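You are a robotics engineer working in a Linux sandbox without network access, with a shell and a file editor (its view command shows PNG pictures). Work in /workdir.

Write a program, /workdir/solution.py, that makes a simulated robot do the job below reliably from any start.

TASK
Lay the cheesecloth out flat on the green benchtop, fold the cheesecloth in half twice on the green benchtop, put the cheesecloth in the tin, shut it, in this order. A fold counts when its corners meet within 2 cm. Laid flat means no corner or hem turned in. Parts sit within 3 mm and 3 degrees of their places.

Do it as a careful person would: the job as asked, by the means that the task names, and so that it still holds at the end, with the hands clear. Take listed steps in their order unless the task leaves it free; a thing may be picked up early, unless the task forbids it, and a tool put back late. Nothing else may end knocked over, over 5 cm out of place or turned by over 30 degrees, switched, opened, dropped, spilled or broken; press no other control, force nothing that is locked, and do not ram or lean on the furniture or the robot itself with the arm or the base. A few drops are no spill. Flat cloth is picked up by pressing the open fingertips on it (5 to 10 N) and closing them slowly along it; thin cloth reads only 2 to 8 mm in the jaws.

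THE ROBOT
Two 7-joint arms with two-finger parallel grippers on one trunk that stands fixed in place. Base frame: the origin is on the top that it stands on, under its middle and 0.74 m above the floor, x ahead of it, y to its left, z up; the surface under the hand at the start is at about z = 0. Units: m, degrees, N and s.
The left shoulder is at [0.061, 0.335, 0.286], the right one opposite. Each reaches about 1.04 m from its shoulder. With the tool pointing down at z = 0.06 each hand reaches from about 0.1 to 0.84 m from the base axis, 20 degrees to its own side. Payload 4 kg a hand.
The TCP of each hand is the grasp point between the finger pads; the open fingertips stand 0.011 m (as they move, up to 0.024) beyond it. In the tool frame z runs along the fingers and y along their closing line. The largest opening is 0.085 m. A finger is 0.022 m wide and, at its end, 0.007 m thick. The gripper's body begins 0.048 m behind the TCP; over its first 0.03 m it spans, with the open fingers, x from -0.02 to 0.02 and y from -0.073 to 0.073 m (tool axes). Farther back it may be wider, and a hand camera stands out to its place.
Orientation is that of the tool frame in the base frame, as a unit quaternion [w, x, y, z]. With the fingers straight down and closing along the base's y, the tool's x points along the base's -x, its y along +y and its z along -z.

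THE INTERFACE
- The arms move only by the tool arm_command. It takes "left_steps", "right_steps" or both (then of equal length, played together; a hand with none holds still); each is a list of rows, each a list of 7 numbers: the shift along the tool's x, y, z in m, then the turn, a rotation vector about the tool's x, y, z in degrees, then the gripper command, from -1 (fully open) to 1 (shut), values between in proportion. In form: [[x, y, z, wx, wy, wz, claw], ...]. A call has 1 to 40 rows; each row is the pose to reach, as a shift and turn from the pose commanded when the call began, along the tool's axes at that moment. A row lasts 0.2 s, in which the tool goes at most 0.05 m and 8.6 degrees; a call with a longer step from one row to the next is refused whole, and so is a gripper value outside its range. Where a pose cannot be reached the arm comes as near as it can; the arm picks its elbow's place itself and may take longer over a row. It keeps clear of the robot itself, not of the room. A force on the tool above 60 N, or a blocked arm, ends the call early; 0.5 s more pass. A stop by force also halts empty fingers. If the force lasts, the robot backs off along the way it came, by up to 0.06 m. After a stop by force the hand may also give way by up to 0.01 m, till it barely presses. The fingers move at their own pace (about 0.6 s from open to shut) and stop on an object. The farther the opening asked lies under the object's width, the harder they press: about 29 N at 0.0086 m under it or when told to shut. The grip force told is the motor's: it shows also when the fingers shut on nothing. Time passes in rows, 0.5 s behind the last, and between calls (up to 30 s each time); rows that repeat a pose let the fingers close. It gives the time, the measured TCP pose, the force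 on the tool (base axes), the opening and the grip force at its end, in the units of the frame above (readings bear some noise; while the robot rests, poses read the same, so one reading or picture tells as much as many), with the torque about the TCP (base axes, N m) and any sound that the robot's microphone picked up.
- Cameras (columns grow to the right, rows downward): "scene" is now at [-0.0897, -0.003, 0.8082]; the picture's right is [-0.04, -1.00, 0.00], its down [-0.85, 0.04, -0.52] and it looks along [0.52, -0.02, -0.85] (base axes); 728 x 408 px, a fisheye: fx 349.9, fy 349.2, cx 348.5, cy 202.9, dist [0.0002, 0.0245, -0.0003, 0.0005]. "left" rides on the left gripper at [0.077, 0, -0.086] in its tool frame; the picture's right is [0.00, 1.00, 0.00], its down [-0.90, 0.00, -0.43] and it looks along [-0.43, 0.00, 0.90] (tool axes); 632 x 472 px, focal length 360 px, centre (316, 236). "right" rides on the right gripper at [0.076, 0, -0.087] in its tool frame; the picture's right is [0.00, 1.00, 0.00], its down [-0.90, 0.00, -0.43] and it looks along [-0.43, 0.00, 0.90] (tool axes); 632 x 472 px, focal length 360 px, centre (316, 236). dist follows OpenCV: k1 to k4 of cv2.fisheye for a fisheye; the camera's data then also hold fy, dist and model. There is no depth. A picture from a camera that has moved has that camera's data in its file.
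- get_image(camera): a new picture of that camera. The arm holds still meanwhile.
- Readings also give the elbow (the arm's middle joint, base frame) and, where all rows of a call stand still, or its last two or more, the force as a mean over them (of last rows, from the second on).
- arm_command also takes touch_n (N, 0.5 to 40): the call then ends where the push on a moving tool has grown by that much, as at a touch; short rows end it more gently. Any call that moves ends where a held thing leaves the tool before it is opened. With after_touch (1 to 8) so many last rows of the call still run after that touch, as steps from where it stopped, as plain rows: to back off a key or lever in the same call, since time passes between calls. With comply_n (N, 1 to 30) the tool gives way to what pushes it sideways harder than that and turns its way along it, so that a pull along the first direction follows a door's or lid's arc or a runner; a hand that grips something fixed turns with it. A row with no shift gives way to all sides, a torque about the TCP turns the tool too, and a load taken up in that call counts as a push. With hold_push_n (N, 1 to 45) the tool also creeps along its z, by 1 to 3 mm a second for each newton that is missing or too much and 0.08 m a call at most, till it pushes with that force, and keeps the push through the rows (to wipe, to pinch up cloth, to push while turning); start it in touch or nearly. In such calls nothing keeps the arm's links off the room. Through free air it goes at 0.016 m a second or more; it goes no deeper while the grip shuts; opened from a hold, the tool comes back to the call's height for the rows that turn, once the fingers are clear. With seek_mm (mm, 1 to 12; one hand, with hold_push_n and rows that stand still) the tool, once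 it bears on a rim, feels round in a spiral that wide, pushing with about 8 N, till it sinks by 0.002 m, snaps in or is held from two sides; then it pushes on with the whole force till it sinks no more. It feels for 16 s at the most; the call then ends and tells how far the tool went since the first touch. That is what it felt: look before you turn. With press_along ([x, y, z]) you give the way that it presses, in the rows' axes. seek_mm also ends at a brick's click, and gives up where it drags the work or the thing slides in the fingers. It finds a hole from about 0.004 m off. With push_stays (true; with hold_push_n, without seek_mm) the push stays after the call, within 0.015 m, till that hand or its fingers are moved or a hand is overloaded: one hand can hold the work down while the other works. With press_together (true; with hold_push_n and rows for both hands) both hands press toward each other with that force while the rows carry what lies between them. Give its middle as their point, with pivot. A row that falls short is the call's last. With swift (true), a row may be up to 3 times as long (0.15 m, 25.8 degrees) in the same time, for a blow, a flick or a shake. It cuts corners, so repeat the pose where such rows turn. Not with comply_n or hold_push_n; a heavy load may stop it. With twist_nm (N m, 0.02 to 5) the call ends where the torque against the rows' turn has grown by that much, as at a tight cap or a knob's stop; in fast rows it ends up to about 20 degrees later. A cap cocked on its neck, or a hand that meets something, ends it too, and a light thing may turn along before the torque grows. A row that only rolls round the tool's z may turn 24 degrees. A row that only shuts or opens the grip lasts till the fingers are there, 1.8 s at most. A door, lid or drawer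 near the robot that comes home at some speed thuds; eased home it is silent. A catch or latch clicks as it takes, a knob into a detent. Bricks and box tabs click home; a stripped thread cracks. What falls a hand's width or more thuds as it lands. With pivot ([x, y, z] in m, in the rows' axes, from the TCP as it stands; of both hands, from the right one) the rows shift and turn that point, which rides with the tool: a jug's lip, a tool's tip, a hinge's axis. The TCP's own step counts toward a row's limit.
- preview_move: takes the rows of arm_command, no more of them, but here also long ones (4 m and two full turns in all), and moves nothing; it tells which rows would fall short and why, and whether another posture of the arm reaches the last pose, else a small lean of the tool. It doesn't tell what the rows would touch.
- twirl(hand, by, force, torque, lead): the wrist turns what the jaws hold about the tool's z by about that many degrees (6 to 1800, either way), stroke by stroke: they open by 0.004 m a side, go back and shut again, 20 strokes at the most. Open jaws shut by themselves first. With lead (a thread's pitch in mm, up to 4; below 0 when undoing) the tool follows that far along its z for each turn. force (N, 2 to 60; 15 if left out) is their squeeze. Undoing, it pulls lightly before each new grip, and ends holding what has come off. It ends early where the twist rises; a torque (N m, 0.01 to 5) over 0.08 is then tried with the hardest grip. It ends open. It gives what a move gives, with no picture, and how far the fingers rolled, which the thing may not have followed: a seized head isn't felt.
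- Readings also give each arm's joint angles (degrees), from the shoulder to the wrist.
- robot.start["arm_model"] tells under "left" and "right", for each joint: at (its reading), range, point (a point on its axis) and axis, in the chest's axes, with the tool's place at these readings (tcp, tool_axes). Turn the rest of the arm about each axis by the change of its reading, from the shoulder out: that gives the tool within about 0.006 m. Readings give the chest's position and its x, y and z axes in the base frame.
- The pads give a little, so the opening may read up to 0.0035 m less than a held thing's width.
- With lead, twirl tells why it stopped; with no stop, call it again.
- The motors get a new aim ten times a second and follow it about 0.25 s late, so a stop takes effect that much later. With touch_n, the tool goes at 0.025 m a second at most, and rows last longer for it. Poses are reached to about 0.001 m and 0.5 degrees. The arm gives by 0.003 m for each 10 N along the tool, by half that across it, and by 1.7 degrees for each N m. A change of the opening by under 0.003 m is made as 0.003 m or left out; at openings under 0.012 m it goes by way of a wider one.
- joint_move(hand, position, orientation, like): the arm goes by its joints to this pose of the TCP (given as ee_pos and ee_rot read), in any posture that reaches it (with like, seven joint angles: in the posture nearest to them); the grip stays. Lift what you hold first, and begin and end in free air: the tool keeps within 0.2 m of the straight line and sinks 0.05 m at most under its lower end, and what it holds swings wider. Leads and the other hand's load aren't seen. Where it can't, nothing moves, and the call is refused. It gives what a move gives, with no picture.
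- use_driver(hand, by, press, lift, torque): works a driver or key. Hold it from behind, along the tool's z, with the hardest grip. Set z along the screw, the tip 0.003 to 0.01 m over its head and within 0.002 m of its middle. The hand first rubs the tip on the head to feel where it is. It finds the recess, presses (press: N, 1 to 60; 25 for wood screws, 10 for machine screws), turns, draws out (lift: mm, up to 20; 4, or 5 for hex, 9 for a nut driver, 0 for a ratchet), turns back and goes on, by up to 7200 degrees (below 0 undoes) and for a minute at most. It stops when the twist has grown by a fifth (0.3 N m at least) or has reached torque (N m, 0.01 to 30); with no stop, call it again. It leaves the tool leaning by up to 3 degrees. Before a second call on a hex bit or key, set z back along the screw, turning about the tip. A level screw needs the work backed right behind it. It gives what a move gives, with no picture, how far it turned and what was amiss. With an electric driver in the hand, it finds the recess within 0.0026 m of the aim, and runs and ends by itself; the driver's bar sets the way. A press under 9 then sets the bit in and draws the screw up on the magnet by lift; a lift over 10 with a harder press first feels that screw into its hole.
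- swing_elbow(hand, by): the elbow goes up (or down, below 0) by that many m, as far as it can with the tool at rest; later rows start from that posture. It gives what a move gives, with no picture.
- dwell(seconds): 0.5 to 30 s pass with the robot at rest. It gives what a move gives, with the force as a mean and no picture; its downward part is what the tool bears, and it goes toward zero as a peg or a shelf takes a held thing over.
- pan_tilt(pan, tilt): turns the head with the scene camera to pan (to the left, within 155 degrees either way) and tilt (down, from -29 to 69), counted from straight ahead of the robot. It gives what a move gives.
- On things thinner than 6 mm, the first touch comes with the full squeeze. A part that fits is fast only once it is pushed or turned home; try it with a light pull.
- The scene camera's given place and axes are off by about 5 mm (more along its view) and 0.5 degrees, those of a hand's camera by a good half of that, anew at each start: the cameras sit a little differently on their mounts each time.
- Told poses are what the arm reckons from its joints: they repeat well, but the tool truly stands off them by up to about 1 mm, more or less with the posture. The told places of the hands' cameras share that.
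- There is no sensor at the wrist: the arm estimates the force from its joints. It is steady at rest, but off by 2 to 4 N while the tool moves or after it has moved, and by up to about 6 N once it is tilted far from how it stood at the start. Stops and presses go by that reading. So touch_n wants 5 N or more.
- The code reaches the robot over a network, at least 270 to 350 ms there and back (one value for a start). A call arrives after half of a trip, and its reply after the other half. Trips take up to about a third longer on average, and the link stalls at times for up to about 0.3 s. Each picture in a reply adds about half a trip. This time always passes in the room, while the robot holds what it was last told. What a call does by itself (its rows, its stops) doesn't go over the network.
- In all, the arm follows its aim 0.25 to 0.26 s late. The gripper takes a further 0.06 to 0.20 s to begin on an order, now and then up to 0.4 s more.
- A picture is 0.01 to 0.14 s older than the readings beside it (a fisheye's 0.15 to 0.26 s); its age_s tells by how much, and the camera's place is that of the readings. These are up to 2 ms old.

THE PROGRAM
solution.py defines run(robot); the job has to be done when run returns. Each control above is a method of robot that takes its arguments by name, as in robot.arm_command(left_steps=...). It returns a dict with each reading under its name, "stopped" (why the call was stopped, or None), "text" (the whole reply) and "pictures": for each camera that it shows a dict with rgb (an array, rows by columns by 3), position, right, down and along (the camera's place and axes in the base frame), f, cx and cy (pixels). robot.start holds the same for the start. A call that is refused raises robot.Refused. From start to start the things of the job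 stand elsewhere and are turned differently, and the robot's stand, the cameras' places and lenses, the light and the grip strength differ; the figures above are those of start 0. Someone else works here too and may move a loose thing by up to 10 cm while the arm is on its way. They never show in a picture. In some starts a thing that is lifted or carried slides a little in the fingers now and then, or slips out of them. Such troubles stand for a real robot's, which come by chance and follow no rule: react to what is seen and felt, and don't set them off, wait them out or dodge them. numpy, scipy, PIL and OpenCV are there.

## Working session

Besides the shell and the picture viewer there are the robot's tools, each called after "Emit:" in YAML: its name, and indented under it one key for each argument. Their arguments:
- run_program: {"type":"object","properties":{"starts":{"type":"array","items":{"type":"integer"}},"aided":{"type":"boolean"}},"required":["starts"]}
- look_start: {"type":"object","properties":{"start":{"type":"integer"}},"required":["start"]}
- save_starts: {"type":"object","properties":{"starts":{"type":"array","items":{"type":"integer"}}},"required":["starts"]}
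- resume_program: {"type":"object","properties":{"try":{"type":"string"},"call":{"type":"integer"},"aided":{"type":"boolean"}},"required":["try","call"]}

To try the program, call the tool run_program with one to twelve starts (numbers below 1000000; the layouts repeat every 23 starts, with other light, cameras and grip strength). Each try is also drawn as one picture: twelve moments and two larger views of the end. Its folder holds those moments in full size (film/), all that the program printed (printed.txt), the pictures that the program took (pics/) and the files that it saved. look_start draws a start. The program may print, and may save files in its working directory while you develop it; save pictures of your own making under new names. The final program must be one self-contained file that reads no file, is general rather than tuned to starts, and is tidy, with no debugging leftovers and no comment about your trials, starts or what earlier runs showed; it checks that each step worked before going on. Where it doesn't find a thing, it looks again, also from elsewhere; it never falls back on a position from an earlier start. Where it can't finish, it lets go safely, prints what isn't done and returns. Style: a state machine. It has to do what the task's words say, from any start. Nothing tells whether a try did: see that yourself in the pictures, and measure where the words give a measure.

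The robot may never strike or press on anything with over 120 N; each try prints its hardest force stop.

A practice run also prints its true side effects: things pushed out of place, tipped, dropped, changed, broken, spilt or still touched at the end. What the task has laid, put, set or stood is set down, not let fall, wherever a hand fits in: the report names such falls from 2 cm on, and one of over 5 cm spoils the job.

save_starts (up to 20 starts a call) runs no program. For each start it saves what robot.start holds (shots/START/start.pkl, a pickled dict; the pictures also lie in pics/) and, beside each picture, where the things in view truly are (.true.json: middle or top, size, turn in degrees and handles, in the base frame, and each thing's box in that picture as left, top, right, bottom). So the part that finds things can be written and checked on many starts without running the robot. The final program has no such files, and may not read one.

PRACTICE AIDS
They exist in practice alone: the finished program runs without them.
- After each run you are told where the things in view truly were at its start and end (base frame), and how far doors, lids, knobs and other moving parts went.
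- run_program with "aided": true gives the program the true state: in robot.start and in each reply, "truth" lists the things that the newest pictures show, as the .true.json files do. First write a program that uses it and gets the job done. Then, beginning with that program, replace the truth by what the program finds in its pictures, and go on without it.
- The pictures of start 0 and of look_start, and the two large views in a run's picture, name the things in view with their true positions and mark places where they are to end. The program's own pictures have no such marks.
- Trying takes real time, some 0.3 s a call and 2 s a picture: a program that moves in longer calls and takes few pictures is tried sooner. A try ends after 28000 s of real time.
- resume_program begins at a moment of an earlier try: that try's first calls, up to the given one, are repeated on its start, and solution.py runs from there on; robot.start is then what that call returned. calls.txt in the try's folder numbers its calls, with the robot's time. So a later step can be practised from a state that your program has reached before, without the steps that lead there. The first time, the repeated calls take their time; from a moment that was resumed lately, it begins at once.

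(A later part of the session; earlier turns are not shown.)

```bash
cd /workdir; wc -l src/*; cat dev/build.sh; cat src/1_base*
```

```text
   459 src/1_base.py
   544 src/2_see.py
   466 src/3_plan.py
   572 src/4_job.py
  2041 total
#!/bin/bash
cd /workdir; if [ "$1" = final ]; then cat src/[1-4]_*.py > solution.py; else cat src/[1-4]_*.py dev/9_dev.py > solution.py; fi; python3 -m py_compile solution.py && wc -l solution.py
"""Lay the cheesecloth flat, fold it in half twice, put it in the tin and shut the tin.

The job is a state machine (class Job). Every state looks, acts, looks again and names the
next state from what it saw. Lengths are in metres and angles in degrees, in the base frame.
"""
import itertools
import math
import re
from collections import Counter
from contextlib import suppress
from dataclasses import dataclass, replace

import cv2
import numpy as np
from scipy.optimize import least_squares
from scipy.spatial.transform import Rotation

# The things
CLOTH = 0.35
TIN, TIN_RIM, TIN_FLOOR = 0.244, 0.045, 0.004
LID, LID_PLATE, LID_PLUG = 0.248, 0.011, 0.008
KNOB = 0.036

# The robot
HANDS = ("left", "right")
SIDE = {"left": 1.0, "right": -1.0}
SHOULDER = {hand: np.array([0.06, 0.33 * SIDE[hand], 0.286]) for hand in HANDS}
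UPPER_ARM, FOREARM, HAND_LENGTH = 0.421, 0.314, 0.333
FINGER, FINGERTIP = 0.007, 0.024
WIDE = 0.085
CAMERA_MOUNT = np.array([0.077, 0.0, -0.086])
CAMERA_LEAN = 12.5
FINGER_ROW = 0.595
# Balls that cover a hand (tool axes, from the fingertips) and the fixed posts: x, y, z, radius
HAND_BALLS = np.array([[0, 0.04, -0.08, 0.03], [0, -0.04, -0.08, 0.03], [0, 0, -0.14, 0.045],
                       [0.08, 0, -0.115, 0.03], [0, 0, -0.23, 0.05], [0, 0, -0.33, 0.055]])
POST_BALLS = np.array([[-0.11 * z, 0, z, 0.06] for z in np.arange(0, 0.7, 0.04)]
                      + [[*SHOULDER[hand][:2], z, 0.055] for hand in HANDS for z in np.arange(0, 0.33, 0.04)])


class Setback(Exception):
    """A step did not go as planned; the job looks again and carries on."""


class Lost(Setback):
    """A thing is not where it was last seen."""


class Stuck(Exception):
    """The job cannot be finished."""


# ---------------------------------------------------------------- plane geometry

def length(v):
    return float(np.linalg.norm(v))


def unit(v):
    return np.asarray(v, float) / (length(v) + 1e-12)


def heading(v):
    return math.degrees(math.atan2(v[1], v[0]))


def direction(angle):
    return np.array([math.cos(math.radians(angle)), math.sin(math.radians(angle))])


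def leftward(v):
    return np.array([-v[1], v[0]])


def wrap(angle, period=360.0):
    return (angle + period / 2) % period - period / 2


def ramp(value, good, bad):
    """0 at or beyond the good value, 1 at the bad one, and more past it."""
    return max(0.0, (value - good) / (bad - good))


def square(centre, yaw, size):
    return np.array([centre + direction(yaw + 45 + 90 * k) * size / math.sqrt(2) for k in range(4)])


def moved(polygon, by, turn):
    """The polygon turned about its middle and shifted."""
    middle, ahead = polygon.mean(axis=0), direction(turn)
    return middle + by + (polygon - middle) @ np.array([ahead, leftward(ahead)])


def hull(*polygons):
    return anticlockwise(cv2.convexHull(np.vstack(polygons).astype(np.float32))[:, 0])


def sides(polygon):
    return zip(polygon, np.roll(polygon, -1, axis=0))


def depth_inside(polygon, points):
    """How far the points lie inside a convex anticlockwise polygon; below 0 outside it."""
    return np.min([(np.asarray(points) - a) @ leftward(unit(b - a)) for a, b in sides(polygon)], axis=0)


def clearance(first, second):
    """The gap between two convex anticlockwise polygons; below 0 where they overlap."""
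    return max(-((other - a) @ leftward(unit(b - a))).max()
               for one, other in ((first, second), (second, first)) for a, b in sides(one))


def anticlockwise(polygon):
    polygon = np.asarray(polygon, float)
    return polygon if cv2.contourArea(polygon.astype(np.float32), True) > 0 else polygon[::-1]


def bounding_rectangle(points):
    return anticlockwise(cv2.boxPoints(cv2.minAreaRect((np.asarray(points) * 1000).astype(np.float32))) / 1000)


@dataclass
class Box:
    """The tin or the lid: a square, with the height and the slope of its top."""
    centre: np.ndarray
    yaw: float
    size: float
    z: float
    slope: tuple = (0.0, 0.0)

    def outline(self, margin=0.0):
        return square(self.centre, self.yaw, self.size + 2 * margin)

    def tilt(self):
        return math.degrees(math.atan(length(self.slope)))

    def ways_in(self):
        return [direction(self.yaw + 90 * k) for k in range(4)]


# ---------------------------------------------------------------- poses and reach

@dataclass
class Pose:
    """Where the shut fingertips are, how the hand is turned, and how wide it is open.

    The fingers close across yaw and the camera looks toward it. The wrist leans toward
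    the lean vector, by its length in degrees.
    """
    xy: np.ndarray
    z: float
    yaw: float
    gap: float
    lean: tuple = (0.0, 0.0)

    def but(self, **changes):
        return replace(self, **changes)

    def shifted(self, by, **changes):
        return replace(self, xy=self.xy + by, **changes)

    def axes(self):
        cos, sin = direction(self.yaw)
        tip_over = cv2.Rodrigues(np.radians([-self.lean[1], self.lean[0], 0.0]))[0]
        return tip_over @ np.array([[-cos, -sin, 0], [-sin, cos, 0], [0, 0, -1]])

    def tip(self):
        return np.array([*self.xy, self.z])

    def tcp(self):
        return self.tip() - FINGERTIP * self.axes()[:, 2]

    def wrist(self):
        return self.tip() - HAND_LENGTH * self.axes()[:, 2]

    def balls(self):
        return np.column_stack([self.tip() + HAND_BALLS[:, :3] @ self.axes().T, HAND_BALLS[:, 3]])


def retreat(gap):
    """How far the fingertips draw back as they open."""
    return 0.013 * (gap / WIDE) ** 2.3


def between(start, end, share, pivot=None):
    """The pose at that share of the way: on a line, or on an arc round the pivot."""
    def mix(a, b):
        return np.asarray(a, float) * (1 - share) + np.asarray(b, float) * share
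    xy = mix(start.xy, end.xy)
    if pivot is not None:
        a, b = start.xy - pivot, end.xy - pivot
        xy = pivot + mix(length(a), length(b)) * direction(mix(heading(a), heading(b)))
    return Pose(xy, float(mix(start.z, end.z)), float(mix(start.yaw, end.yaw)), end.gap, mix(start.lean, end.lean))


def easiest_yaw(hand, xy):
    """The yaw that puts the last joint in the middle of its range."""
    return heading(xy - SHOULDER[hand][:2]) - 180


def yaw_choices(hand, xy, yaw, period):
    """All yaws within the last joint's range that equal this one up to the period."""
    middle = easiest_yaw(hand, xy)
    first = middle - 170 + (yaw - middle + 170) % period
    return list(np.arange(first, middle + 170, period))


def elbow_of(hand, wrist):
    """Where the elbow is when it stands as high as it can."""
    reach = wrist - SHOULDER[hand]
    span, radius = length(reach), length(reach[:2])
    cos = (UPPER_ARM ** 2 + span ** 2 - FOREARM ** 2) / (2 * UPPER_ARM * span)
    pitch = math.atan2(reach[2], radius) + math.acos(max(-1.0, min(1.0, cos)))
    return SHOULDER[hand] + UPPER_ARM * np.array([*(unit(reach[:2]) * math.cos(pitch)), math.sin(pitch)])


def angle_between(first, second):
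    return math.degrees(math.acos(np.clip(unit(first) @ unit(second), -1, 1)))


def plain_posture(hand, pose):
    """The joint angles for a pose with the elbow up and the arm in one upright plane."""
    wrist = pose.wrist()
    elbow, out = elbow_of(hand, wrist), unit(wrist[:2] - SHOULDER[hand][:2])
    upper = elbow - SHOULDER[hand]
    return [-SIDE[hand] * heading(out), heading((upper[2], upper[:2] @ out)), 0.0, angle_between(upper, wrist - elbow),
            0.0, angle_between(wrist - elbow, pose.tip() - wrist), SIDE[hand] * float(easiest_yaw(hand, wrist[:2]) - pose.yaw)]


def limb_balls(*joints):
    return np.array([[*point, 0.05] for a, b in zip(joints, joints[1:]) for point in np.linspace(a, b, 10)])


def ball_gap(first, second):
    apart = np.linalg.norm(first[:, None, :3] - second[None, :, :3], axis=2)
    return float((apart - first[:, None, 3] - second[None, :, 3]).min())


def strain(hand, pose):
    """How hard a pose is for the arm: 0 is easy, and over 1 is out of reach."""
    wrist = pose.wrist()
    reach = wrist - SHOULDER[hand]
    bend = angle_between(wrist - elbow_of(hand, wrist), pose.tip() - wrist)
    roll = abs(pose.yaw - easiest_yaw(hand, wrist[:2]))
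    return max(ramp(length(reach), 0.275, 0.25), ramp(length(reach), 0.68, 0.725), ramp(length(reach[:2]), 0.22, 0.12),
               ramp(bend, 104, 115), ramp(roll, 135, 166), ramp(ball_gap(pose.balls(), POST_BALLS), 0.055, 0.02))


def arm_balls(hand, pose):
    return np.vstack([pose.balls(), limb_balls(SHOULDER[hand], elbow_of(hand, pose.wrist()), pose.wrist())])


def crowding(first, second):
    """How near the balls of two arms come to each other: 0 is well apart, and over 1 too near."""
    return ramp(ball_gap(first, second), 0.08, 0.035)


def total(costs):
    """The cost of several demands together; without end where one of them cannot be met."""
    return sum(cost ** 2 for cost in costs) if max(costs) < 1 else math.inf


def eased(hand, pose, level_fingers=True):
    """The pose, leaned as far as helps the arm, and its cost. Level fingers keep equal height."""
    best = strain(hand, pose), pose
    way = direction(pose.yaw) if level_fingers else unit(pose.xy - SHOULDER[hand][:2])
    for angle in (5, -5, 10, -10, 15, -15, 20, -20):
        if best[0] <= abs(angle) * 0.015:
            break
        leaned = pose.but(lean=np.add(pose.lean, way * angle))
        cost = strain(hand, leaned) + abs(angle) * 0.015
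        if cost < best[0]:
            best = cost, leaned
    return best


def eased_together(poses, stiffness):
    """The poses of one hand or both, leaned with level fingers as far as helps the arms, and the cost of it all.

    The stiffness is the cost of a degree of lean.
    """
    choices = []
    for hand, pose in poses.items():
        leaned = [(angle, pose.but(lean=np.add(pose.lean, direction(pose.yaw) * angle))) for angle in range(-24, 25, 6)]
        rated = [(strain(hand, each) + abs(angle) * stiffness, each) for angle, each in leaned]
        choices.append([(cost, arm_balls(hand, each), each) for cost, each in rated if cost < 1])
    options = []
    for choice in itertools.product(*choices):
        costs, balls, leaned = zip(*choice)
        options.append((total([*costs, *(crowding(*pair) for pair in itertools.combinations(balls, 2))]), dict(zip(poses, leaned))))
    return min(options, key=lambda option: option[0], default=(math.inf, poses))


def easiest(hand, pose, period, level_fingers=True):
    """The eased pose with the best of the yaws that equal this one up to the period, and its cost."""
    return min((eased(hand, pose.but(yaw=yaw), level_fingers) for yaw in yaw_choices(hand, pose.xy, pose.yaw, period)),
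               key=lambda option: option[0])


def viewpoint(hand, target, height, yaw=0.0, period=30.0):
    """The easiest pose from which the hand's camera looks straight down on the target, and its cost.

    Another height, or a yaw that does not equal this one up to the period, costs extra.
    """
    yaws = [(0.0, choice) for choice in yaw_choices(hand, target, yaw, period)]
    yaws += [(0.6, choice) for choice in yaw_choices(hand, target, yaw, 30.0)]
    options = []
    for (extra, choice), higher in itertools.product(yaws, (0.0, -0.05, -0.1) if height > 0.3 else (0.0, 0.04)):
        pose = Pose(np.zeros(2), 0.0, choice, WIDE, direction(choice) * CAMERA_LEAN)
        camera = pose.tcp() + pose.axes() @ CAMERA_MOUNT
        pose = pose.but(xy=target - camera[:2], z=height + higher - camera[2])
        options.append((strain(hand, pose) + extra + 6 * abs(higher) + abs(choice - easiest_yaw(hand, target)) / 1000, pose))
    return min(options, key=lambda option: option[0])


def rest_pose(hand, swing=25):
    """Out of the way: swung to its own side by that angle."""
    xy = SHOULDER[hand][:2] + 0.38 * direction(swing * SIDE[hand])
    return Pose(xy, 0.22, easiest_yaw(hand, xy) - 0.6 * swing * SIDE[hand], WIDE)


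# ---------------------------------------------------------------- motion

@dataclass
class Leg:
    """One stretch of a move: where the hands go, how far a row takes them, and its fewest rows."""
    poses: dict
    step: float = 0.04
    rows: int = 1
    arc: bool = False


class Arms:
    """Moves the hands and keeps their newest readings."""

    def __init__(self, robot):
        self.robot = robot
        self.gap = {hand: WIDE for hand in HANDS}
        self.take(robot.start)

    def take(self, reading):
        self.reading = reading
        self.pose = {hand: self.measured(hand) for hand in HANDS}

    def frame(self, hand):
        w, x, y, z = self.reading[hand + "_ee_rot"]
        return np.array(self.reading[hand + "_ee_pos"]), Rotation.from_quat([x, y, z, w]).as_matrix()

    def measured(self, hand):
        tcp, axes = self.frame(hand)
        tip = tcp + FINGERTIP * axes[:, 2]
        lean = unit(-axes[:2, 2]) * math.degrees(math.acos(min(1.0, -axes[2, 2])))
        upright = cv2.Rodrigues(np.radians([lean[1], -lean[0], 0.0]))[0] @ axes
        expected = easiest_yaw(hand, tip[:2]) - SIDE[hand] * self.reading[hand + "_joint angles"][6]
        yaw = expected + wrap(heading(-upright[:2, 0]) - expected)
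        return Pose(tip[:2], tip[2], yaw, self.gap[hand], lean)

    def opening(self, hand):
        return self.reading[hand + "_opening"]

    def balls(self, hand):
        pose = self.pose[hand]
        return np.vstack([pose.balls(), limb_balls(SHOULDER[hand], self.reading[hand + "_elbow"], pose.wrist())])

    def all(self, hands=HANDS, **changes):
        return {hand: self.pose[hand].but(**changes) for hand in hands}

    def send(self, path, **options):
        """Play up to 40 rows of poses in one call; returns why it stopped, if it did."""
        steps = {}
        for hand in path[0]:
            tcp, axes = self.frame(hand)
            steps[hand + "_steps"] = [
                [*map(float, axes.T @ (row[hand].tcp() - tcp)),
                 *map(float, Rotation.from_matrix(axes.T @ row[hand].axes()).as_rotvec(degrees=True)),
                 1 - 2 * min(row[hand].gap, WIDE) / WIDE] for row in path]
        reading = self.robot.arm_command(**steps, **options)
        last = re.search(r"row (\d+)", reading["stopped"] or "")
        done = min(int(last.group(1)), len(path)) if last else len(path)
        self.gap.update({hand: pose.gap for hand, pose in path[done - 1].items()})
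        self.take(reading)
        return done, reading["stopped"]

    def rows(self, legs):
        """The legs cut into rows, each with the number of its leg."""
        now = {hand: self.pose[hand] for leg in legs for hand in leg.poses}
        path = []
        for number, leg in enumerate(legs):
            goal = {**now, **leg.poses}
            pivot = {hand: SHOULDER[hand][:2] if leg.arc else None for hand in now}
            count = leg.rows
            for hand in leg.poses:
                way = [between(now[hand], goal[hand], k / 6, pivot[hand]).tcp() for k in range(7)]
                turn = abs(goal[hand].yaw - now[hand].yaw) + length(np.subtract(goal[hand].lean, now[hand].lean))
                far = 6 * np.linalg.norm(np.diff(way, axis=0), axis=1).max()
                count = max(count, math.ceil(far / leg.step - 0.05), math.ceil(turn / 8))
            path += [(number, {hand: between(now[hand], goal[hand], k / count, pivot[hand]) for hand in now})
                     for k in range(1, count + 1)]
            now = goal
        return path

    def move(self, *legs, touch=None, watch=False, within=0.02):
        """Follow the legs. Returns False where a touch, or with watch a lost load, ended it early."""
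        legs = [leg if isinstance(leg, Leg) else Leg(leg) for leg in legs]
        goal = {hand: pose for leg in legs for hand, pose in leg.poses.items()}
        path, hitches = self.rows(legs), 0
        while path:
            done, stopped = self.send([row for _, row in path[:40]], **({"touch_n": touch} if touch else {}))
            lost = bool(stopped) and "left the tool" in stopped
            if stopped and (watch if lost else touch):
                return False
            hitches += bool(stopped)
            if hitches > 3 or (stopped and not lost):
                raise Setback("a move was stopped: " + stopped)
            number, row = path[done - 1]
            path = path[done:]
            if stopped or (path and any(length(row[hand].tip() - self.pose[hand].tip()) > 0.004 for hand in row)):
                hitches += not stopped
                legs = legs[path[0][0] if path else number:]
                path = self.rows(legs)
        for hand, pose in goal.items():
            if not self.reached(hand, pose, within):
                raise Setback(f"the {hand} hand fell short of its pose")
        return True

    def reached(self, hand, pose, within=0.02):
        return length(pose.tip() - self.pose[hand].tip()) < within and abs(pose.yaw - self.pose[hand].yaw) < 10

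    def twisted(self, hand):
        """Whether the arm has strayed from its plain posture, where joints run into their stops."""
        plain = plain_posture(hand, self.pose[hand])
        return abs(self.reading[hand + "_joint angles"][0] - plain[0]) > 30

    def go_by_joints(self, hand, pose):
        x, y, z, w = map(float, Rotation.from_matrix(pose.axes()).as_quat())
        self.take(self.robot.joint_move(hand=hand, position=list(map(float, pose.tcp())), orientation=[w, x, y, z],
                                        like=plain_posture(hand, pose)))

    def travel(self, poses, height=0.13):
        """Go up, across and down to these poses. An arm that is twisted or held up goes by its joints."""
        up = {hand: self.pose[hand].but(z=max(self.pose[hand].z, height)) for hand in poses}
        over = {hand: pose.but(z=max(pose.z, height)) for hand, pose in poses.items()}
        direct = {hand: pose for hand, pose in over.items() if not self.twisted(hand)}
        if not all(self.reached(hand, pose, 0.005) for hand, pose in over.items()):
            with suppress(Setback):
                self.move(up, Leg({**up, **direct}, step=0.045, arc=True))
        for hand in list(poses) * 2:
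            if self.twisted(hand) or not self.reached(hand, over[hand]):
                with suppress(self.robot.Refused):
                    self.go_by_joints(hand, over[hand])
        for hand, pose in over.items():
            if not self.reached(hand, pose, 0.05):
                raise Setback(f"the {hand} arm found no way to its pose")
        if any(pose.z < height or pose.gap != self.gap[hand] for hand, pose in poses.items()):
            self.move(Leg(poses, rows=2), within=0.05)

    def lift(self, hands, by):
        """Straight up; this also takes the give of a press out of the arms."""
        self.move({hand: self.pose[hand].but(z=self.pose[hand].z + by) for hand in hands}, within=1.0)
```

```bash
cd /workdir; cat src/3_plan*
```

```text
# ---------------------------------------------------------------- planning

BITE, SIDE_MARGIN = 0.031, 0.015
HEM_DROP, DIAGONAL_DROP = CLOTH - BITE, 0.26
NARROWEST_HOLD, WIDEST_HOLD = 0.22, 0.43
LID_ROOM = 0.035
SLIDING_GAP = 0.06
# How far before the tin's middle the packet is to be in line with the tin
ENTRY = 0.15
# The feet of the trunk and of the arms, and the space behind them
POSTS = [square(np.zeros(2), 0.0, 0.1), *(square(SHOULDER[hand][:2], 0.0, 0.1) for hand in HANDS),
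         square(np.array([-0.38, 0.0]), 0.0, 0.76)]


@dataclass
class Grip:
    """How the fingers gather cloth.

    At a hem the inner finger lands on the cloth by the bite, and the outer one beside it by the margin.
    The tilt lowers the outer finger, which ploughs all layers against the inner one, and the hand
    rocks further that way as the fingers near each other. Without a margin both land on the cloth.
    """
    bite: float
    margin: float
    tilt: float
    rock: float
    push: float


TOP_LAYER = Grip(0.037, 0.0, 0.0, 0.0, 5)
HEM = Grip(BITE, 0.006, 3.0, 0.0, 14)
DOUBLE_HEM = Grip(0.035, 0.009, 3.4, 5.6, 22)
CREASE = Grip(0.026, 0.008, 7.5, 15.0, 10)
STROKE = Grip(0.062, 0.006, -1.5, 0.0, 8)


def tip_height(gap, tilt):
    """The height of a tilted hand whose lower finger stands on the benchtop."""
    return (max(gap, 0.006) / 2 + FINGER) * math.sin(math.radians(tilt)) - 0.8 * retreat(gap)


@dataclass
class Pinch:
    """An open hand on the cloth, and the anchor, where its fingers meet when they are shut."""
    pose: Pose
    anchor: np.ndarray
    inward: float
    cost: float
    grip: Grip

    def closing(self, start, share):
        """The pose at that share of the closing, from the pose in which the hand has come to bear."""
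        gap, rock = self.pose.gap * (1 - share), self.grip.rock * min(1.0, share / 0.7) ** 1.5
        rise = tip_height(gap, self.grip.tilt + rock) - tip_height(self.pose.gap, self.grip.tilt) if self.grip.rock else 0.0
        return start.shifted((self.anchor - self.pose.xy) * share, gap=gap, z=start.z + rise,
                             lean=start.lean - rock * direction(self.inward))

    def untilted(self):
        return np.add(self.pose.lean, self.grip.tilt * direction(self.inward))


def pinches_at(hand, anchor, inward, grip, ease=True):
    """The ways in which a hand can pinch at the anchor, closing along the inward heading."""
    way, gap = direction(inward), grip.bite + grip.margin
    centre = anchor - way * gap / 2 if grip.margin else anchor
    poses = [Pose(centre, 0.0, yaw, gap, -grip.tilt * way) for yaw in yaw_choices(hand, centre, inward + 90, 180)]
    options = [eased(hand, pose) if ease else (0.0, pose) for pose in poses]
    return [Pinch(pose, anchor, inward, cost, grip) for cost, pose in options]


def strokes_at(hand, edge, outward, reach):
    """The ways to iron up to an edge: a pinch in reverse, whose inner finger pins the cloth."""
    return pinches_at(hand, edge - reach * direction(outward), outward + 180, replace(STROKE, bite=reach))


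def footprint(pose, beyond, half_width):
    """The rectangle round the fingertips that reaches so far beyond the gap."""
    across = direction(pose.yaw)
    return np.array([pose.xy + a * half_width * across + b * (pose.gap / 2 + beyond) * leftward(across)
                     for a, b in ((1, 1), (-1, 1), (-1, -1), (1, -1))])


def clear_of_boxes(pose, eyes):
    """Whether fingers on the benchtop, and their links above, keep clear of the tin and the lid."""
    return (clearance(footprint(pose, 0.028, 0.02 + length(pose.lean) * 0.0008), eyes.tin.outline()) > 0
            and clearance(footprint(pose, 0.015, 0.016), eyes.lid.outline()) > 0)


def within_tin(pose, eyes):
    """Whether fingers on the tin's floor keep clear of its walls."""
    return depth_inside(eyes.tin.outline(), footprint(pose, 0.02, 0.018 + length(pose.lean) * 0.0008)).min() > 0


def fingers_fit(pinch, eyes):
    return depth_inside(eyes.bench, footprint(pinch.pose, 0.002, 0.003)).min() > 0 and clear_of_boxes(pinch.pose, eyes)


def leaned_apart(pinches):
    """The pinches with the wrists leaned away from each other as far as they need, and the cost of it all."""
    options = []
    for angle in (0, 8, 16, 24):
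        poses = {}
        for hand, pinch in pinches.items():
            way = direction(pinch.pose.yaw)
            away = pinch.anchor - np.mean([other.anchor for other in pinches.values()], axis=0)
            poses[hand] = pinch.pose.but(lean=np.add(pinch.pose.lean, way * angle * np.sign(way @ away)))
        tight = crowding(*(arm_balls(*entry) for entry in poses.items()))
        costs = [tight] + [strain(hand, pose) + length(pose.lean) * 0.015 for hand, pose in poses.items()]
        options.append((costs, {hand: replace(pinches[hand], pose=pose) for hand, pose in poses.items()}))
        if tight == 0:
            break
    return min(options, key=lambda option: total(option[0]))


def touchdown(drop, run):
    return ((run, drop + 0.05), (run - 0.005, drop + 0.016), (max(run - 0.125, drop - 0.04), drop - 0.034),
            (0.5 * drop, 0.44 * drop), (0.19 * drop, 0.125 * drop), (0.06 * drop, 0.012), (0.0, 0.006))


@dataclass
class Workplace:
    """Where the flat cloth is to lie, the way it is laid, and the run-up that the arms allow."""
    centre: np.ndarray
    yaw: float
    run_up: float

    def point(self, ahead, left):
        return self.centre + ahead * direction(self.yaw) + left * direction(self.yaw + 90)

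    def outline(self):
        return square(self.centre, self.yaw, CLOTH)

    def stages(self, drop=HEM_DROP):
        """Laying cloth that hangs by that drop: how far the hands are from their goal, and how high.

        The free hem touches down on a shallow slope, so that it trails and is not tucked under.
        """
        return touchdown(drop, min(self.run_up, drop + 0.15))

    def holding(self, hand, span, yaw, stage):
        """The cost and the pose of a hand at a stage of the laying, that span from the other hand."""
        back, z = stage
        return eased(hand, Pose(self.point(CLOTH / 2 - BITE - back, SIDE[hand] * span / 2), z, yaw, 0.0), z < 0.1)

    def reach_costs(self):
        """What it costs the arms to hang the cloth up here and to pinch its near and its far corners."""
        costs = []
        for back, z in (self.stages()[0], (CLOTH - 2 * BITE, 0.0), (0.0, 0.0)):
            spots = {hand: self.point(CLOTH / 2 - BITE - back, SIDE[hand] * (CLOTH / 2 - SIDE_MARGIN)) for hand in HANDS}
            options = {hand: easiest(hand, Pose(spots[hand], z, self.yaw + 90, 0.0), 180, z < 0.1) for hand in HANDS}
            costs += [cost for cost, _ in options.values()] + [crowding(*(arm_balls(hand, options[hand][1]) for hand in HANDS))]
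        return costs


def workplaces(eyes):
    """Places for the flat cloth, by the room round them and the ease of reach. The lid may have to make way."""
    roomy = []
    for x, y, yaw in itertools.product(np.arange(0.28, 0.56, 0.015), np.arange(-0.18, 0.19, 0.02), range(-45, 46, 15)):
        place = Workplace(np.array([x, y]), float(yaw), 0.0)
        outline = place.outline()
        edge = ramp(depth_inside(eyes.bench, outline).min(), 0.045, 0.012)
        near_tin = ramp(clearance(outline, eyes.tin.outline()), 0.08, 0.025) if edge < 1 else 1
        if near_tin < 1:
            near_lid = ramp(clearance(outline, eyes.lid.outline()), 0.06, LID_ROOM)
            near_posts = max(ramp(length(place.point(-0.16, SIDE[hand] * 0.16) - SHOULDER[hand][:2]), 0.27, 0.1)
                             for hand in HANDS)
            room = edge ** 2 + near_tin ** 2 + 0.3 * min(near_lid, 1) + 0.02 * near_lid + abs(yaw) / 70 + 8 * y ** 2
            roomy.append((room + near_posts ** 2, room, place))
    rated = []
    for _, room, place in sorted(roomy, key=lambda entry: entry[0])[:60]:
        for run_up in (0.43, 0.40, 0.37, 0.34):
            option = replace(place, run_up=run_up)
            costs = np.array(option.reach_costs())
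            rated.append((room + (costs ** 2).sum() + 10 * ramp(costs.max(), 0.9, 1.9) + 5 * (0.43 - run_up), option))
            if costs[:3].max() < 0.3:
                break
    return [place for _, place in sorted(rated, key=lambda entry: entry[0])]


def tip_pinches(hand, tip, sense, top_only):
    """The ways to pinch a tip. A square one is pinched across the hem that follows (sense 1) or precedes it."""
    turn = sense * max(0.0, 45 - max(0.0, abs(tip.opening - 90) - 10))
    depth = 0.05 if top_only else 0.035 + 0.015 * ramp(tip.opening, 70, 40)
    anchor = tip.xy + depth * direction(tip.inward + 0.42 * turn)
    return pinches_at(hand, anchor, tip.inward + turn, TOP_LAYER if top_only else HEM)


def hem_doubt(cloth, tips, start, end):
    """How unlikely it is that two tips, the end anticlockwise from the start, are the ends of one hem."""
    arc = (end.arc - start.arc) % cloth.girth
    passed = [tip.merit for tip in tips if 0 < (tip.arc - start.arc) % cloth.girth < arc]
    usual = min(CLOTH, cloth.girth / 4)
    return (2 - start.merit - end.merit + 0.6 * max(passed + [0.0]) + ramp(arc, usual + 0.04, usual + 0.22)
            + ramp(arc / usual, 0.8, 0.25) + ramp(length(end.xy - start.xy), CLOTH + 0.015, CLOTH + 0.07))


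def best_hem_grip(cloth, place, eyes, bias, top_only):
    """The two-handed grip on the tips that most likely end one hem: the pinches and the yaws to lay it with.

    bias(start, end) adds to the doubt about two tips, and top_only(tip) tells how to pinch one.
    Laying the cloth turned over leaves the pinched pleats on top, where they can be ironed.
    """
    tips = cloth.tips()[:8]
    light = [top_only(tip) for tip in tips]
    unturned = 0.15 + ramp(cloth.area / CLOTH ** 2, 0.6, 0.95)

    def reachable(hand, k, sense):
        return [pinch for pinch in tip_pinches(hand, tips[k], sense, light[k]) if fingers_fit(pinch, eyes)]

    best = math.inf, None
    for doubt, first, second in sorted((hem_doubt(cloth, tips, tips[a], tips[b]) + bias(tips[a], tips[b]), a, b)
                                       for a, b in itertools.permutations(range(len(tips)), 2)):
        if doubt > best[0]:
            break
        for turned_over in (True, False):
            left, right = ((first, 1), (second, -1)) if turned_over else ((second, -1), (first, 1))
            for pair in itertools.product(reachable("left", *left), reachable("right", *right)):
                cost, grip = hem_grip(dict(zip(HANDS, pair)), place, turned_over)
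                best = min(best, (doubt + cost + (0 if turned_over else unturned), grip), key=lambda option: option[0])
    return best[1]


def hem_grip(pinches, place, turned_over):
    """The cost of lifting and laying the cloth with these pinches, and the grip."""
    apart = pinches["left"].anchor - pinches["right"].anchor
    swing = abs(wrap(heading(apart) - place.yaw - 90))
    if swing > 115 or max(pinch.cost for pinch in pinches.values()) > 1:
        return math.inf, None
    costs, pinches = leaned_apart(pinches)
    inward, span = place.yaw + (0 if turned_over else 180), max(length(apart), NARROWEST_HOLD)
    yaws, hang = {}, {}
    for hand, pinch in pinches.items():
        wanted = pinch.pose.yaw + wrap(inward - pinch.inward)
        middle = easiest_yaw(hand, place.point(0.0, SIDE[hand] * span / 2))
        yaws[hand] = float(np.clip(wanted, middle - 135, middle + 135))
        (high, hang[hand]), (low, _) = (place.holding(hand, span, yaws[hand], place.stages()[k]) for k in (0, -1))
        costs += [high, low, abs(wanted - yaws[hand]) / 60]
    costs.append(max(crowding(*(arm_balls(hand, between(pinches[hand].pose, hang[hand], share)) for hand in HANDS))
                     for share in (0.25, 0.5, 0.75, 1)))
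    return 0.4 * total(costs) + (swing / 180) ** 2, (pinches, yaws)


@dataclass
class Style:
    """How a hem is folded over.

    The hands take it at these shares of its length and carry it on an arc of that height. They come to rest
    short of the opposite hem and aside toward the loose edge, slide on while they open, and sweep on from there.
    """
    shares: tuple
    grip: Grip
    height: float
    rest: float
    short: float
    aside: float
    slide: float
    sweep: float


FIRST = Style((0.06, 0.94), replace(HEM, bite=0.026), 0.165, 0.010, 0.016, 0.0, 0.0175, 0.0)
SECOND = Style((0.47,), DOUBLE_HEM, 0.1, 0.011, 0.034, 0.004, 0.0, 0.038)


@dataclass
class Fold:
    """A way to fold: the pinches, the poses at the top of the arc and at its end, and where the cloth will then lie."""
    cost: float
    pinches: dict
    tops: dict
    goals: dict
    across: np.ndarray
    outline: np.ndarray


def plan_fold(corners, side, eyes, style, loose=(0.0, 0.0)):
    """The cheapest way to carry that side of the cloth over to the opposite one. Shares count from the loose end."""
    lifted, targets = corners[[side, (side + 1) % 4]], corners[[(side + 3) % 4, (side + 2) % 4]]
    across = unit(targets.mean(axis=0) - lifted.mean(axis=0))
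    best = Fold(math.inf, {}, {}, {}, across, np.vstack([(lifted + targets) / 2, targets[::-1]]))
    shares = np.array(style.shares) if (lifted[0] - lifted[1]) @ loose >= 0 else 1 - np.array(style.shares)
    anchors, goals = (ends[0] + np.outer(shares, ends[1] - ends[0]) + by
                      for ends, by in ((lifted, style.grip.bite * across), (targets, style.aside * np.array(loose) - style.short * across)))
    for hands in itertools.permutations(HANDS, len(shares)):
        for choice in itertools.product(*(pinches_at(hand, anchor, heading(across), style.grip, ease=False)
                                          for hand, anchor in zip(hands, anchors))):
            pinches, cost, stations = dict(zip(hands, choice)), 0.0, []
            arrivals = {hand: Pose(goal, style.rest, pinches[hand].pose.yaw, 0.0) for hand, goal in zip(hands, goals)}
            tops = {hand: pose.but(xy=(pose.xy + pinches[hand].anchor) / 2, z=style.height) for hand, pose in arrivals.items()}
            for poses, stiffness in (({hand: pinches[hand].pose for hand in hands}, 0.035), (arrivals, 0.015), (tops, 0.015)):
                if cost < best.cost:
                    more, poses = eased_together(poses, stiffness)
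                    cost += more
                    stations.append(poses)
            if cost < best.cost:
                pinches = {hand: replace(pinch, pose=stations[0][hand]) for hand, pinch in pinches.items()}
                swept = [pose.shifted((style.slide + style.sweep) * across, gap=0.035) for pose in stations[1].values()]
                if all(fingers_fit(pinch, eyes) for pinch in pinches.values()) and all(clear_of_boxes(pose, eyes) for pose in swept):
                    best = replace(best, cost=cost, pinches=pinches, goals=stations[1], tops=stations[2])
    return best


def second_fold(corners, first, eyes):
    """The best way to fold the strip that a fold in that direction has left, and its cost with that of stowing.

    A fold away from the tin leaves its crease toward the tin.
    """
    to_tin = unit(eyes.tin.centre - corners.mean(axis=0))
    folds = [plan_fold(corners, side, eyes, SECOND, first) for side, (a, b) in enumerate(sides(corners))
             if length(b - a) < 0.75 * CLOTH]
    costs = [fold.cost + 0.1 * fold.across @ to_tin + min(plan_stowing(fold.outline, fold.across, eyes).cost, 0.3)
             for fold in folds]
    return min(costs), folds[np.argmin(costs)]


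def first_fold(corners, laid, eyes):
    """The best way to fold the flat cloth.

    The hem that it was laid by, in that direction, is curled up and makes the neatest fold.
    """
    def cost(fold):
        return fold.cost + 1.5 * fold.across @ laid + min(second_fold(fold.outline, fold.across, eyes)[0], 3)

    return min((plan_fold(corners, side, eyes, FIRST) for side in range(4)), key=cost)


def room_round(outline, eyes):
    """How far cloth with this outline lies from the benchtop's edge and from all that stands on it."""
    return min(depth_inside(eyes.bench, outline).min(),
               *(clearance(outline, other) for other in (eyes.tin.outline(), eyes.lid.outline(), *POSTS)))


def free_slide(corners, by, turn, eyes):
    """Short steps (shift, turn) that bring the cloth to its goal clear of all things; None if there is no such way."""
    least, goal = min(0.008, room_round(corners, eyes) - 0.001), np.array([*by, turn])
    for halt in (goal / 2, goal * (1, 1, 0), goal * (0, 0, 1)):
        steps = [np.zeros(3)]
        for end in (halt, goal):
            rest = end - steps[-1]
            steps += list(np.linspace(steps[-1], end, 1 + math.ceil(max(length(rest[:2]) / 0.007, abs(rest[2]) / 6)))[1:])
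        if all(room_round(moved(corners, step[:2], step[2]), eyes) > least for step in steps[::-2]):
            return steps
    return None


def plan_sliding(corners, moves, cost_there, eyes):
    """The best of these moves (shift, turn) for the folded cloth: a hand and its poses on the cloth's middle; or None."""
    middle, best = corners.mean(axis=0), (math.inf, None)
    for by, turn in sorted(moves, key=lambda move: length(move[0])):
        cost = length(by) + abs(turn) / 1000
        steps = free_slide(corners, by, turn, eyes) if cost < best[0] else None
        cost += cost_there(moved(corners, by, turn), turn) if steps else math.inf
        for hand in HANDS if cost < best[0] else ():
            for yaw in yaw_choices(hand, middle, heading(corners[2] - corners[0]), 90):
                poses = [Pose(middle + step[:2], 0.009 - retreat(SLIDING_GAP), yaw + step[2], SLIDING_GAP) for step in steps]
                effort = total([max(strain(hand, pose) for pose in poses[:1] + poses[::-4])])
                best = min(best, (cost + effort, (hand, poses)), key=lambda option: option[0])
    return best[1]


def shifts():
    return [(far * direction(angle), 0.0) for far in (0.03, 0.06, 0.1, 0.15) for angle in range(0, 360, 45)]


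def moves_to_tin(corners, across, tin):
    """The moves that bring the packet in front of a side of the tin, with its last crease ahead."""
    inward, moves = crease_of(corners, across)[1], []
    for way, slant, run_up in itertools.product(tin.ways_in(), (0, -8, 8, -16, 16, -24, 24), (0.05, 0.09, 0.13)):
        back = heading(-way) + slant
        middle = tin.centre - ENTRY * way + (run_up + CLOTH / 4) * direction(back)
        moves.append((middle - corners.mean(axis=0), wrap(back - heading(inward))))
    return moves


def crease_of(corners, across):
    """The middle of the crease that a fold in that direction has made, and the way from there into the cloth."""
    a, b = max(sides(corners), key=lambda side: leftward(side[1] - side[0]) @ across)
    return (a + b) / 2, leftward(unit(b - a))


@dataclass
class Stowing:
    """A way to draw the packet into the tin: the hand, its pinch, its poses from there on, and their direction."""
    cost: float = math.inf
    hand: str = None
    pinch: Pinch = None
    path: list = None
    way: np.ndarray = None


def plan_stowing(corners, across, eyes):
    """The cheapest way to take the packet by its last crease and draw it straight over the rim into the tin."""
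    tin, best = eyes.tin, Stowing()
    crease, inward = crease_of(corners, across)
    way = min(tin.ways_in(), key=lambda way: way @ inward)
    turn, ahead = wrap(heading(-way) - heading(inward)), tin.centre - ENTRY * way - crease
    lane = hull(corners, square(tin.centre - TIN / 2 * way, tin.yaw, CLOTH / 2))
    askew = [abs(turn) / 30, abs(ahead @ leftward(inward)) / (0.03 + 0.25 * length(ahead)), ramp(ahead @ way, 0.04, 0.015)]
    if max(askew) > 1 or any(clearance(lane, other) < 0 for other in (eyes.lid.outline(), *POSTS)):
        return best
    end = CLOTH / 4 - CREASE.bite + 0.01
    stages = ((-0.17, 0.07), (-0.11, 0.07), (-0.06, 0.03), (-0.02, 0.02), (end - 0.01, 0.018), (end, 0.012))
    for hand in HANDS:
        for pinch in pinches_at(hand, crease + CREASE.bite * inward, heading(inward), CREASE):
            if pinch.cost < 1 and fingers_fit(pinch, eyes):
                costs, path = zip(*(eased(hand, Pose(tin.centre + far * way, z, pinch.pose.yaw + turn, 0.0)) for far, z in stages))
                option = Stowing(total([pinch.cost, max(costs), *askew]), hand, pinch, path, way)
                best = min(best, option, key=lambda option: option.cost)
    return best


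def knob_pose(lid, yaw, lean):
    """The open hand round the knob of a lid, leaning toward its yaw."""
    knob = lid.centre - 0.02 * np.array(lid.slope)
    return Pose(knob - direction(yaw) * 0.019 * math.sin(math.radians(lean)),
                lid.z + 0.005 + abs(lean) * 0.0002 + 0.03 * length(lid.slope), yaw, 0.075, direction(yaw) * lean)


def lid_grip(hand, lid, goal):
    """The cheapest grip that takes the lid to the goal: its cost, its first pose and its last."""
    options = []
    turn = wrap(goal.yaw - lid.yaw, 90)
    for lean in (0, 10, -10, 20, -20):
        for yaw in yaw_choices(hand, lid.centre, lid.yaw, 22.5):
            start, end = knob_pose(lid, yaw, lean), knob_pose(goal, yaw + turn, lean)
            cost = max(strain(hand, start), strain(hand, end)) + abs(lean) * 0.025 + 2 * abs(direction(yaw) @ lid.slope)
            options.append((cost + abs(yaw - easiest_yaw(hand, lid.centre)) / 2000, start, end))
        if min(option[0] for option in options) < 0.25:
            break
    return min(options, key=lambda option: option[0])


def lid_way(hand, lid, start, end):
    """The poses between two grips on the lid, each with the lid's outline: an arc that gives way to the posts."""
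    way = []
    for share in np.linspace(0, 1, 11):
        pose = between(start, end, share, SHOULDER[hand][:2])
        outline = square(pose.xy, lid.yaw + pose.yaw - start.yaw, LID)
        by = next(by for by in np.arange(0, 0.5, 0.01)
                  if share in (0, 1) or all(clearance(outline + (by, 0), post) > 0.01 for post in POSTS))
        way.append((pose.shifted((by, 0)), outline + (by, 0)))
    return way


def lid_move(eyes, keep_clear, to_hand=None):
    """A hand and a near, free spot for the lid, which to_hand must reach if it is given. None if there is none."""
    def reach(hand, lid):
        return easiest(hand, knob_pose(lid, 0.0, 0), 60)[0]

    along, across = eyes.bench[1] - eyes.bench[0], eyes.bench[3] - eyes.bench[0]
    spots = []
    for a, b in itertools.product(*(np.arange(LID / 2 - 0.015, length(way) - LID / 2 + 0.02, 0.015)
                                    for way in (along, across))):
        spot = Box(eyes.bench[0] + a * unit(along) + b * unit(across), heading(along), LID, LID_PLATE)
        cramp = max(ramp(depth_inside(eyes.bench, spot.outline()).min(), 0.02, -0.025),
                    *(ramp(clearance(spot.outline(), other), 0.05, 0.01)
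                      for other in (eyes.tin.outline(), *POSTS, *keep_clear)))
        remote = ramp(length(spot.centre - SHOULDER[to_hand][:2]), 0.56, 0.8) if to_hand else 0.0
        spots += [(cramp ** 2 + remote + length(spot.centre - eyes.lid.centre), spot)] if cramp < 1 else []
    taking, options = {hand: reach(hand, eyes.lid) for hand in HANDS}, []
    for (cost, spot), hand in itertools.product(sorted(spots, key=lambda entry: entry[0]), HANDS):
        if taking[hand] < 1 and all(cost < option[0] for option in options):
            effort = total([taking[hand], reach(hand, spot), reach(to_hand or hand, spot)])
            options += [(cost + 2 * effort, hand, spot)] if effort < math.inf else []
    return min(options, key=lambda option: option[0])[1:] if options else None
```

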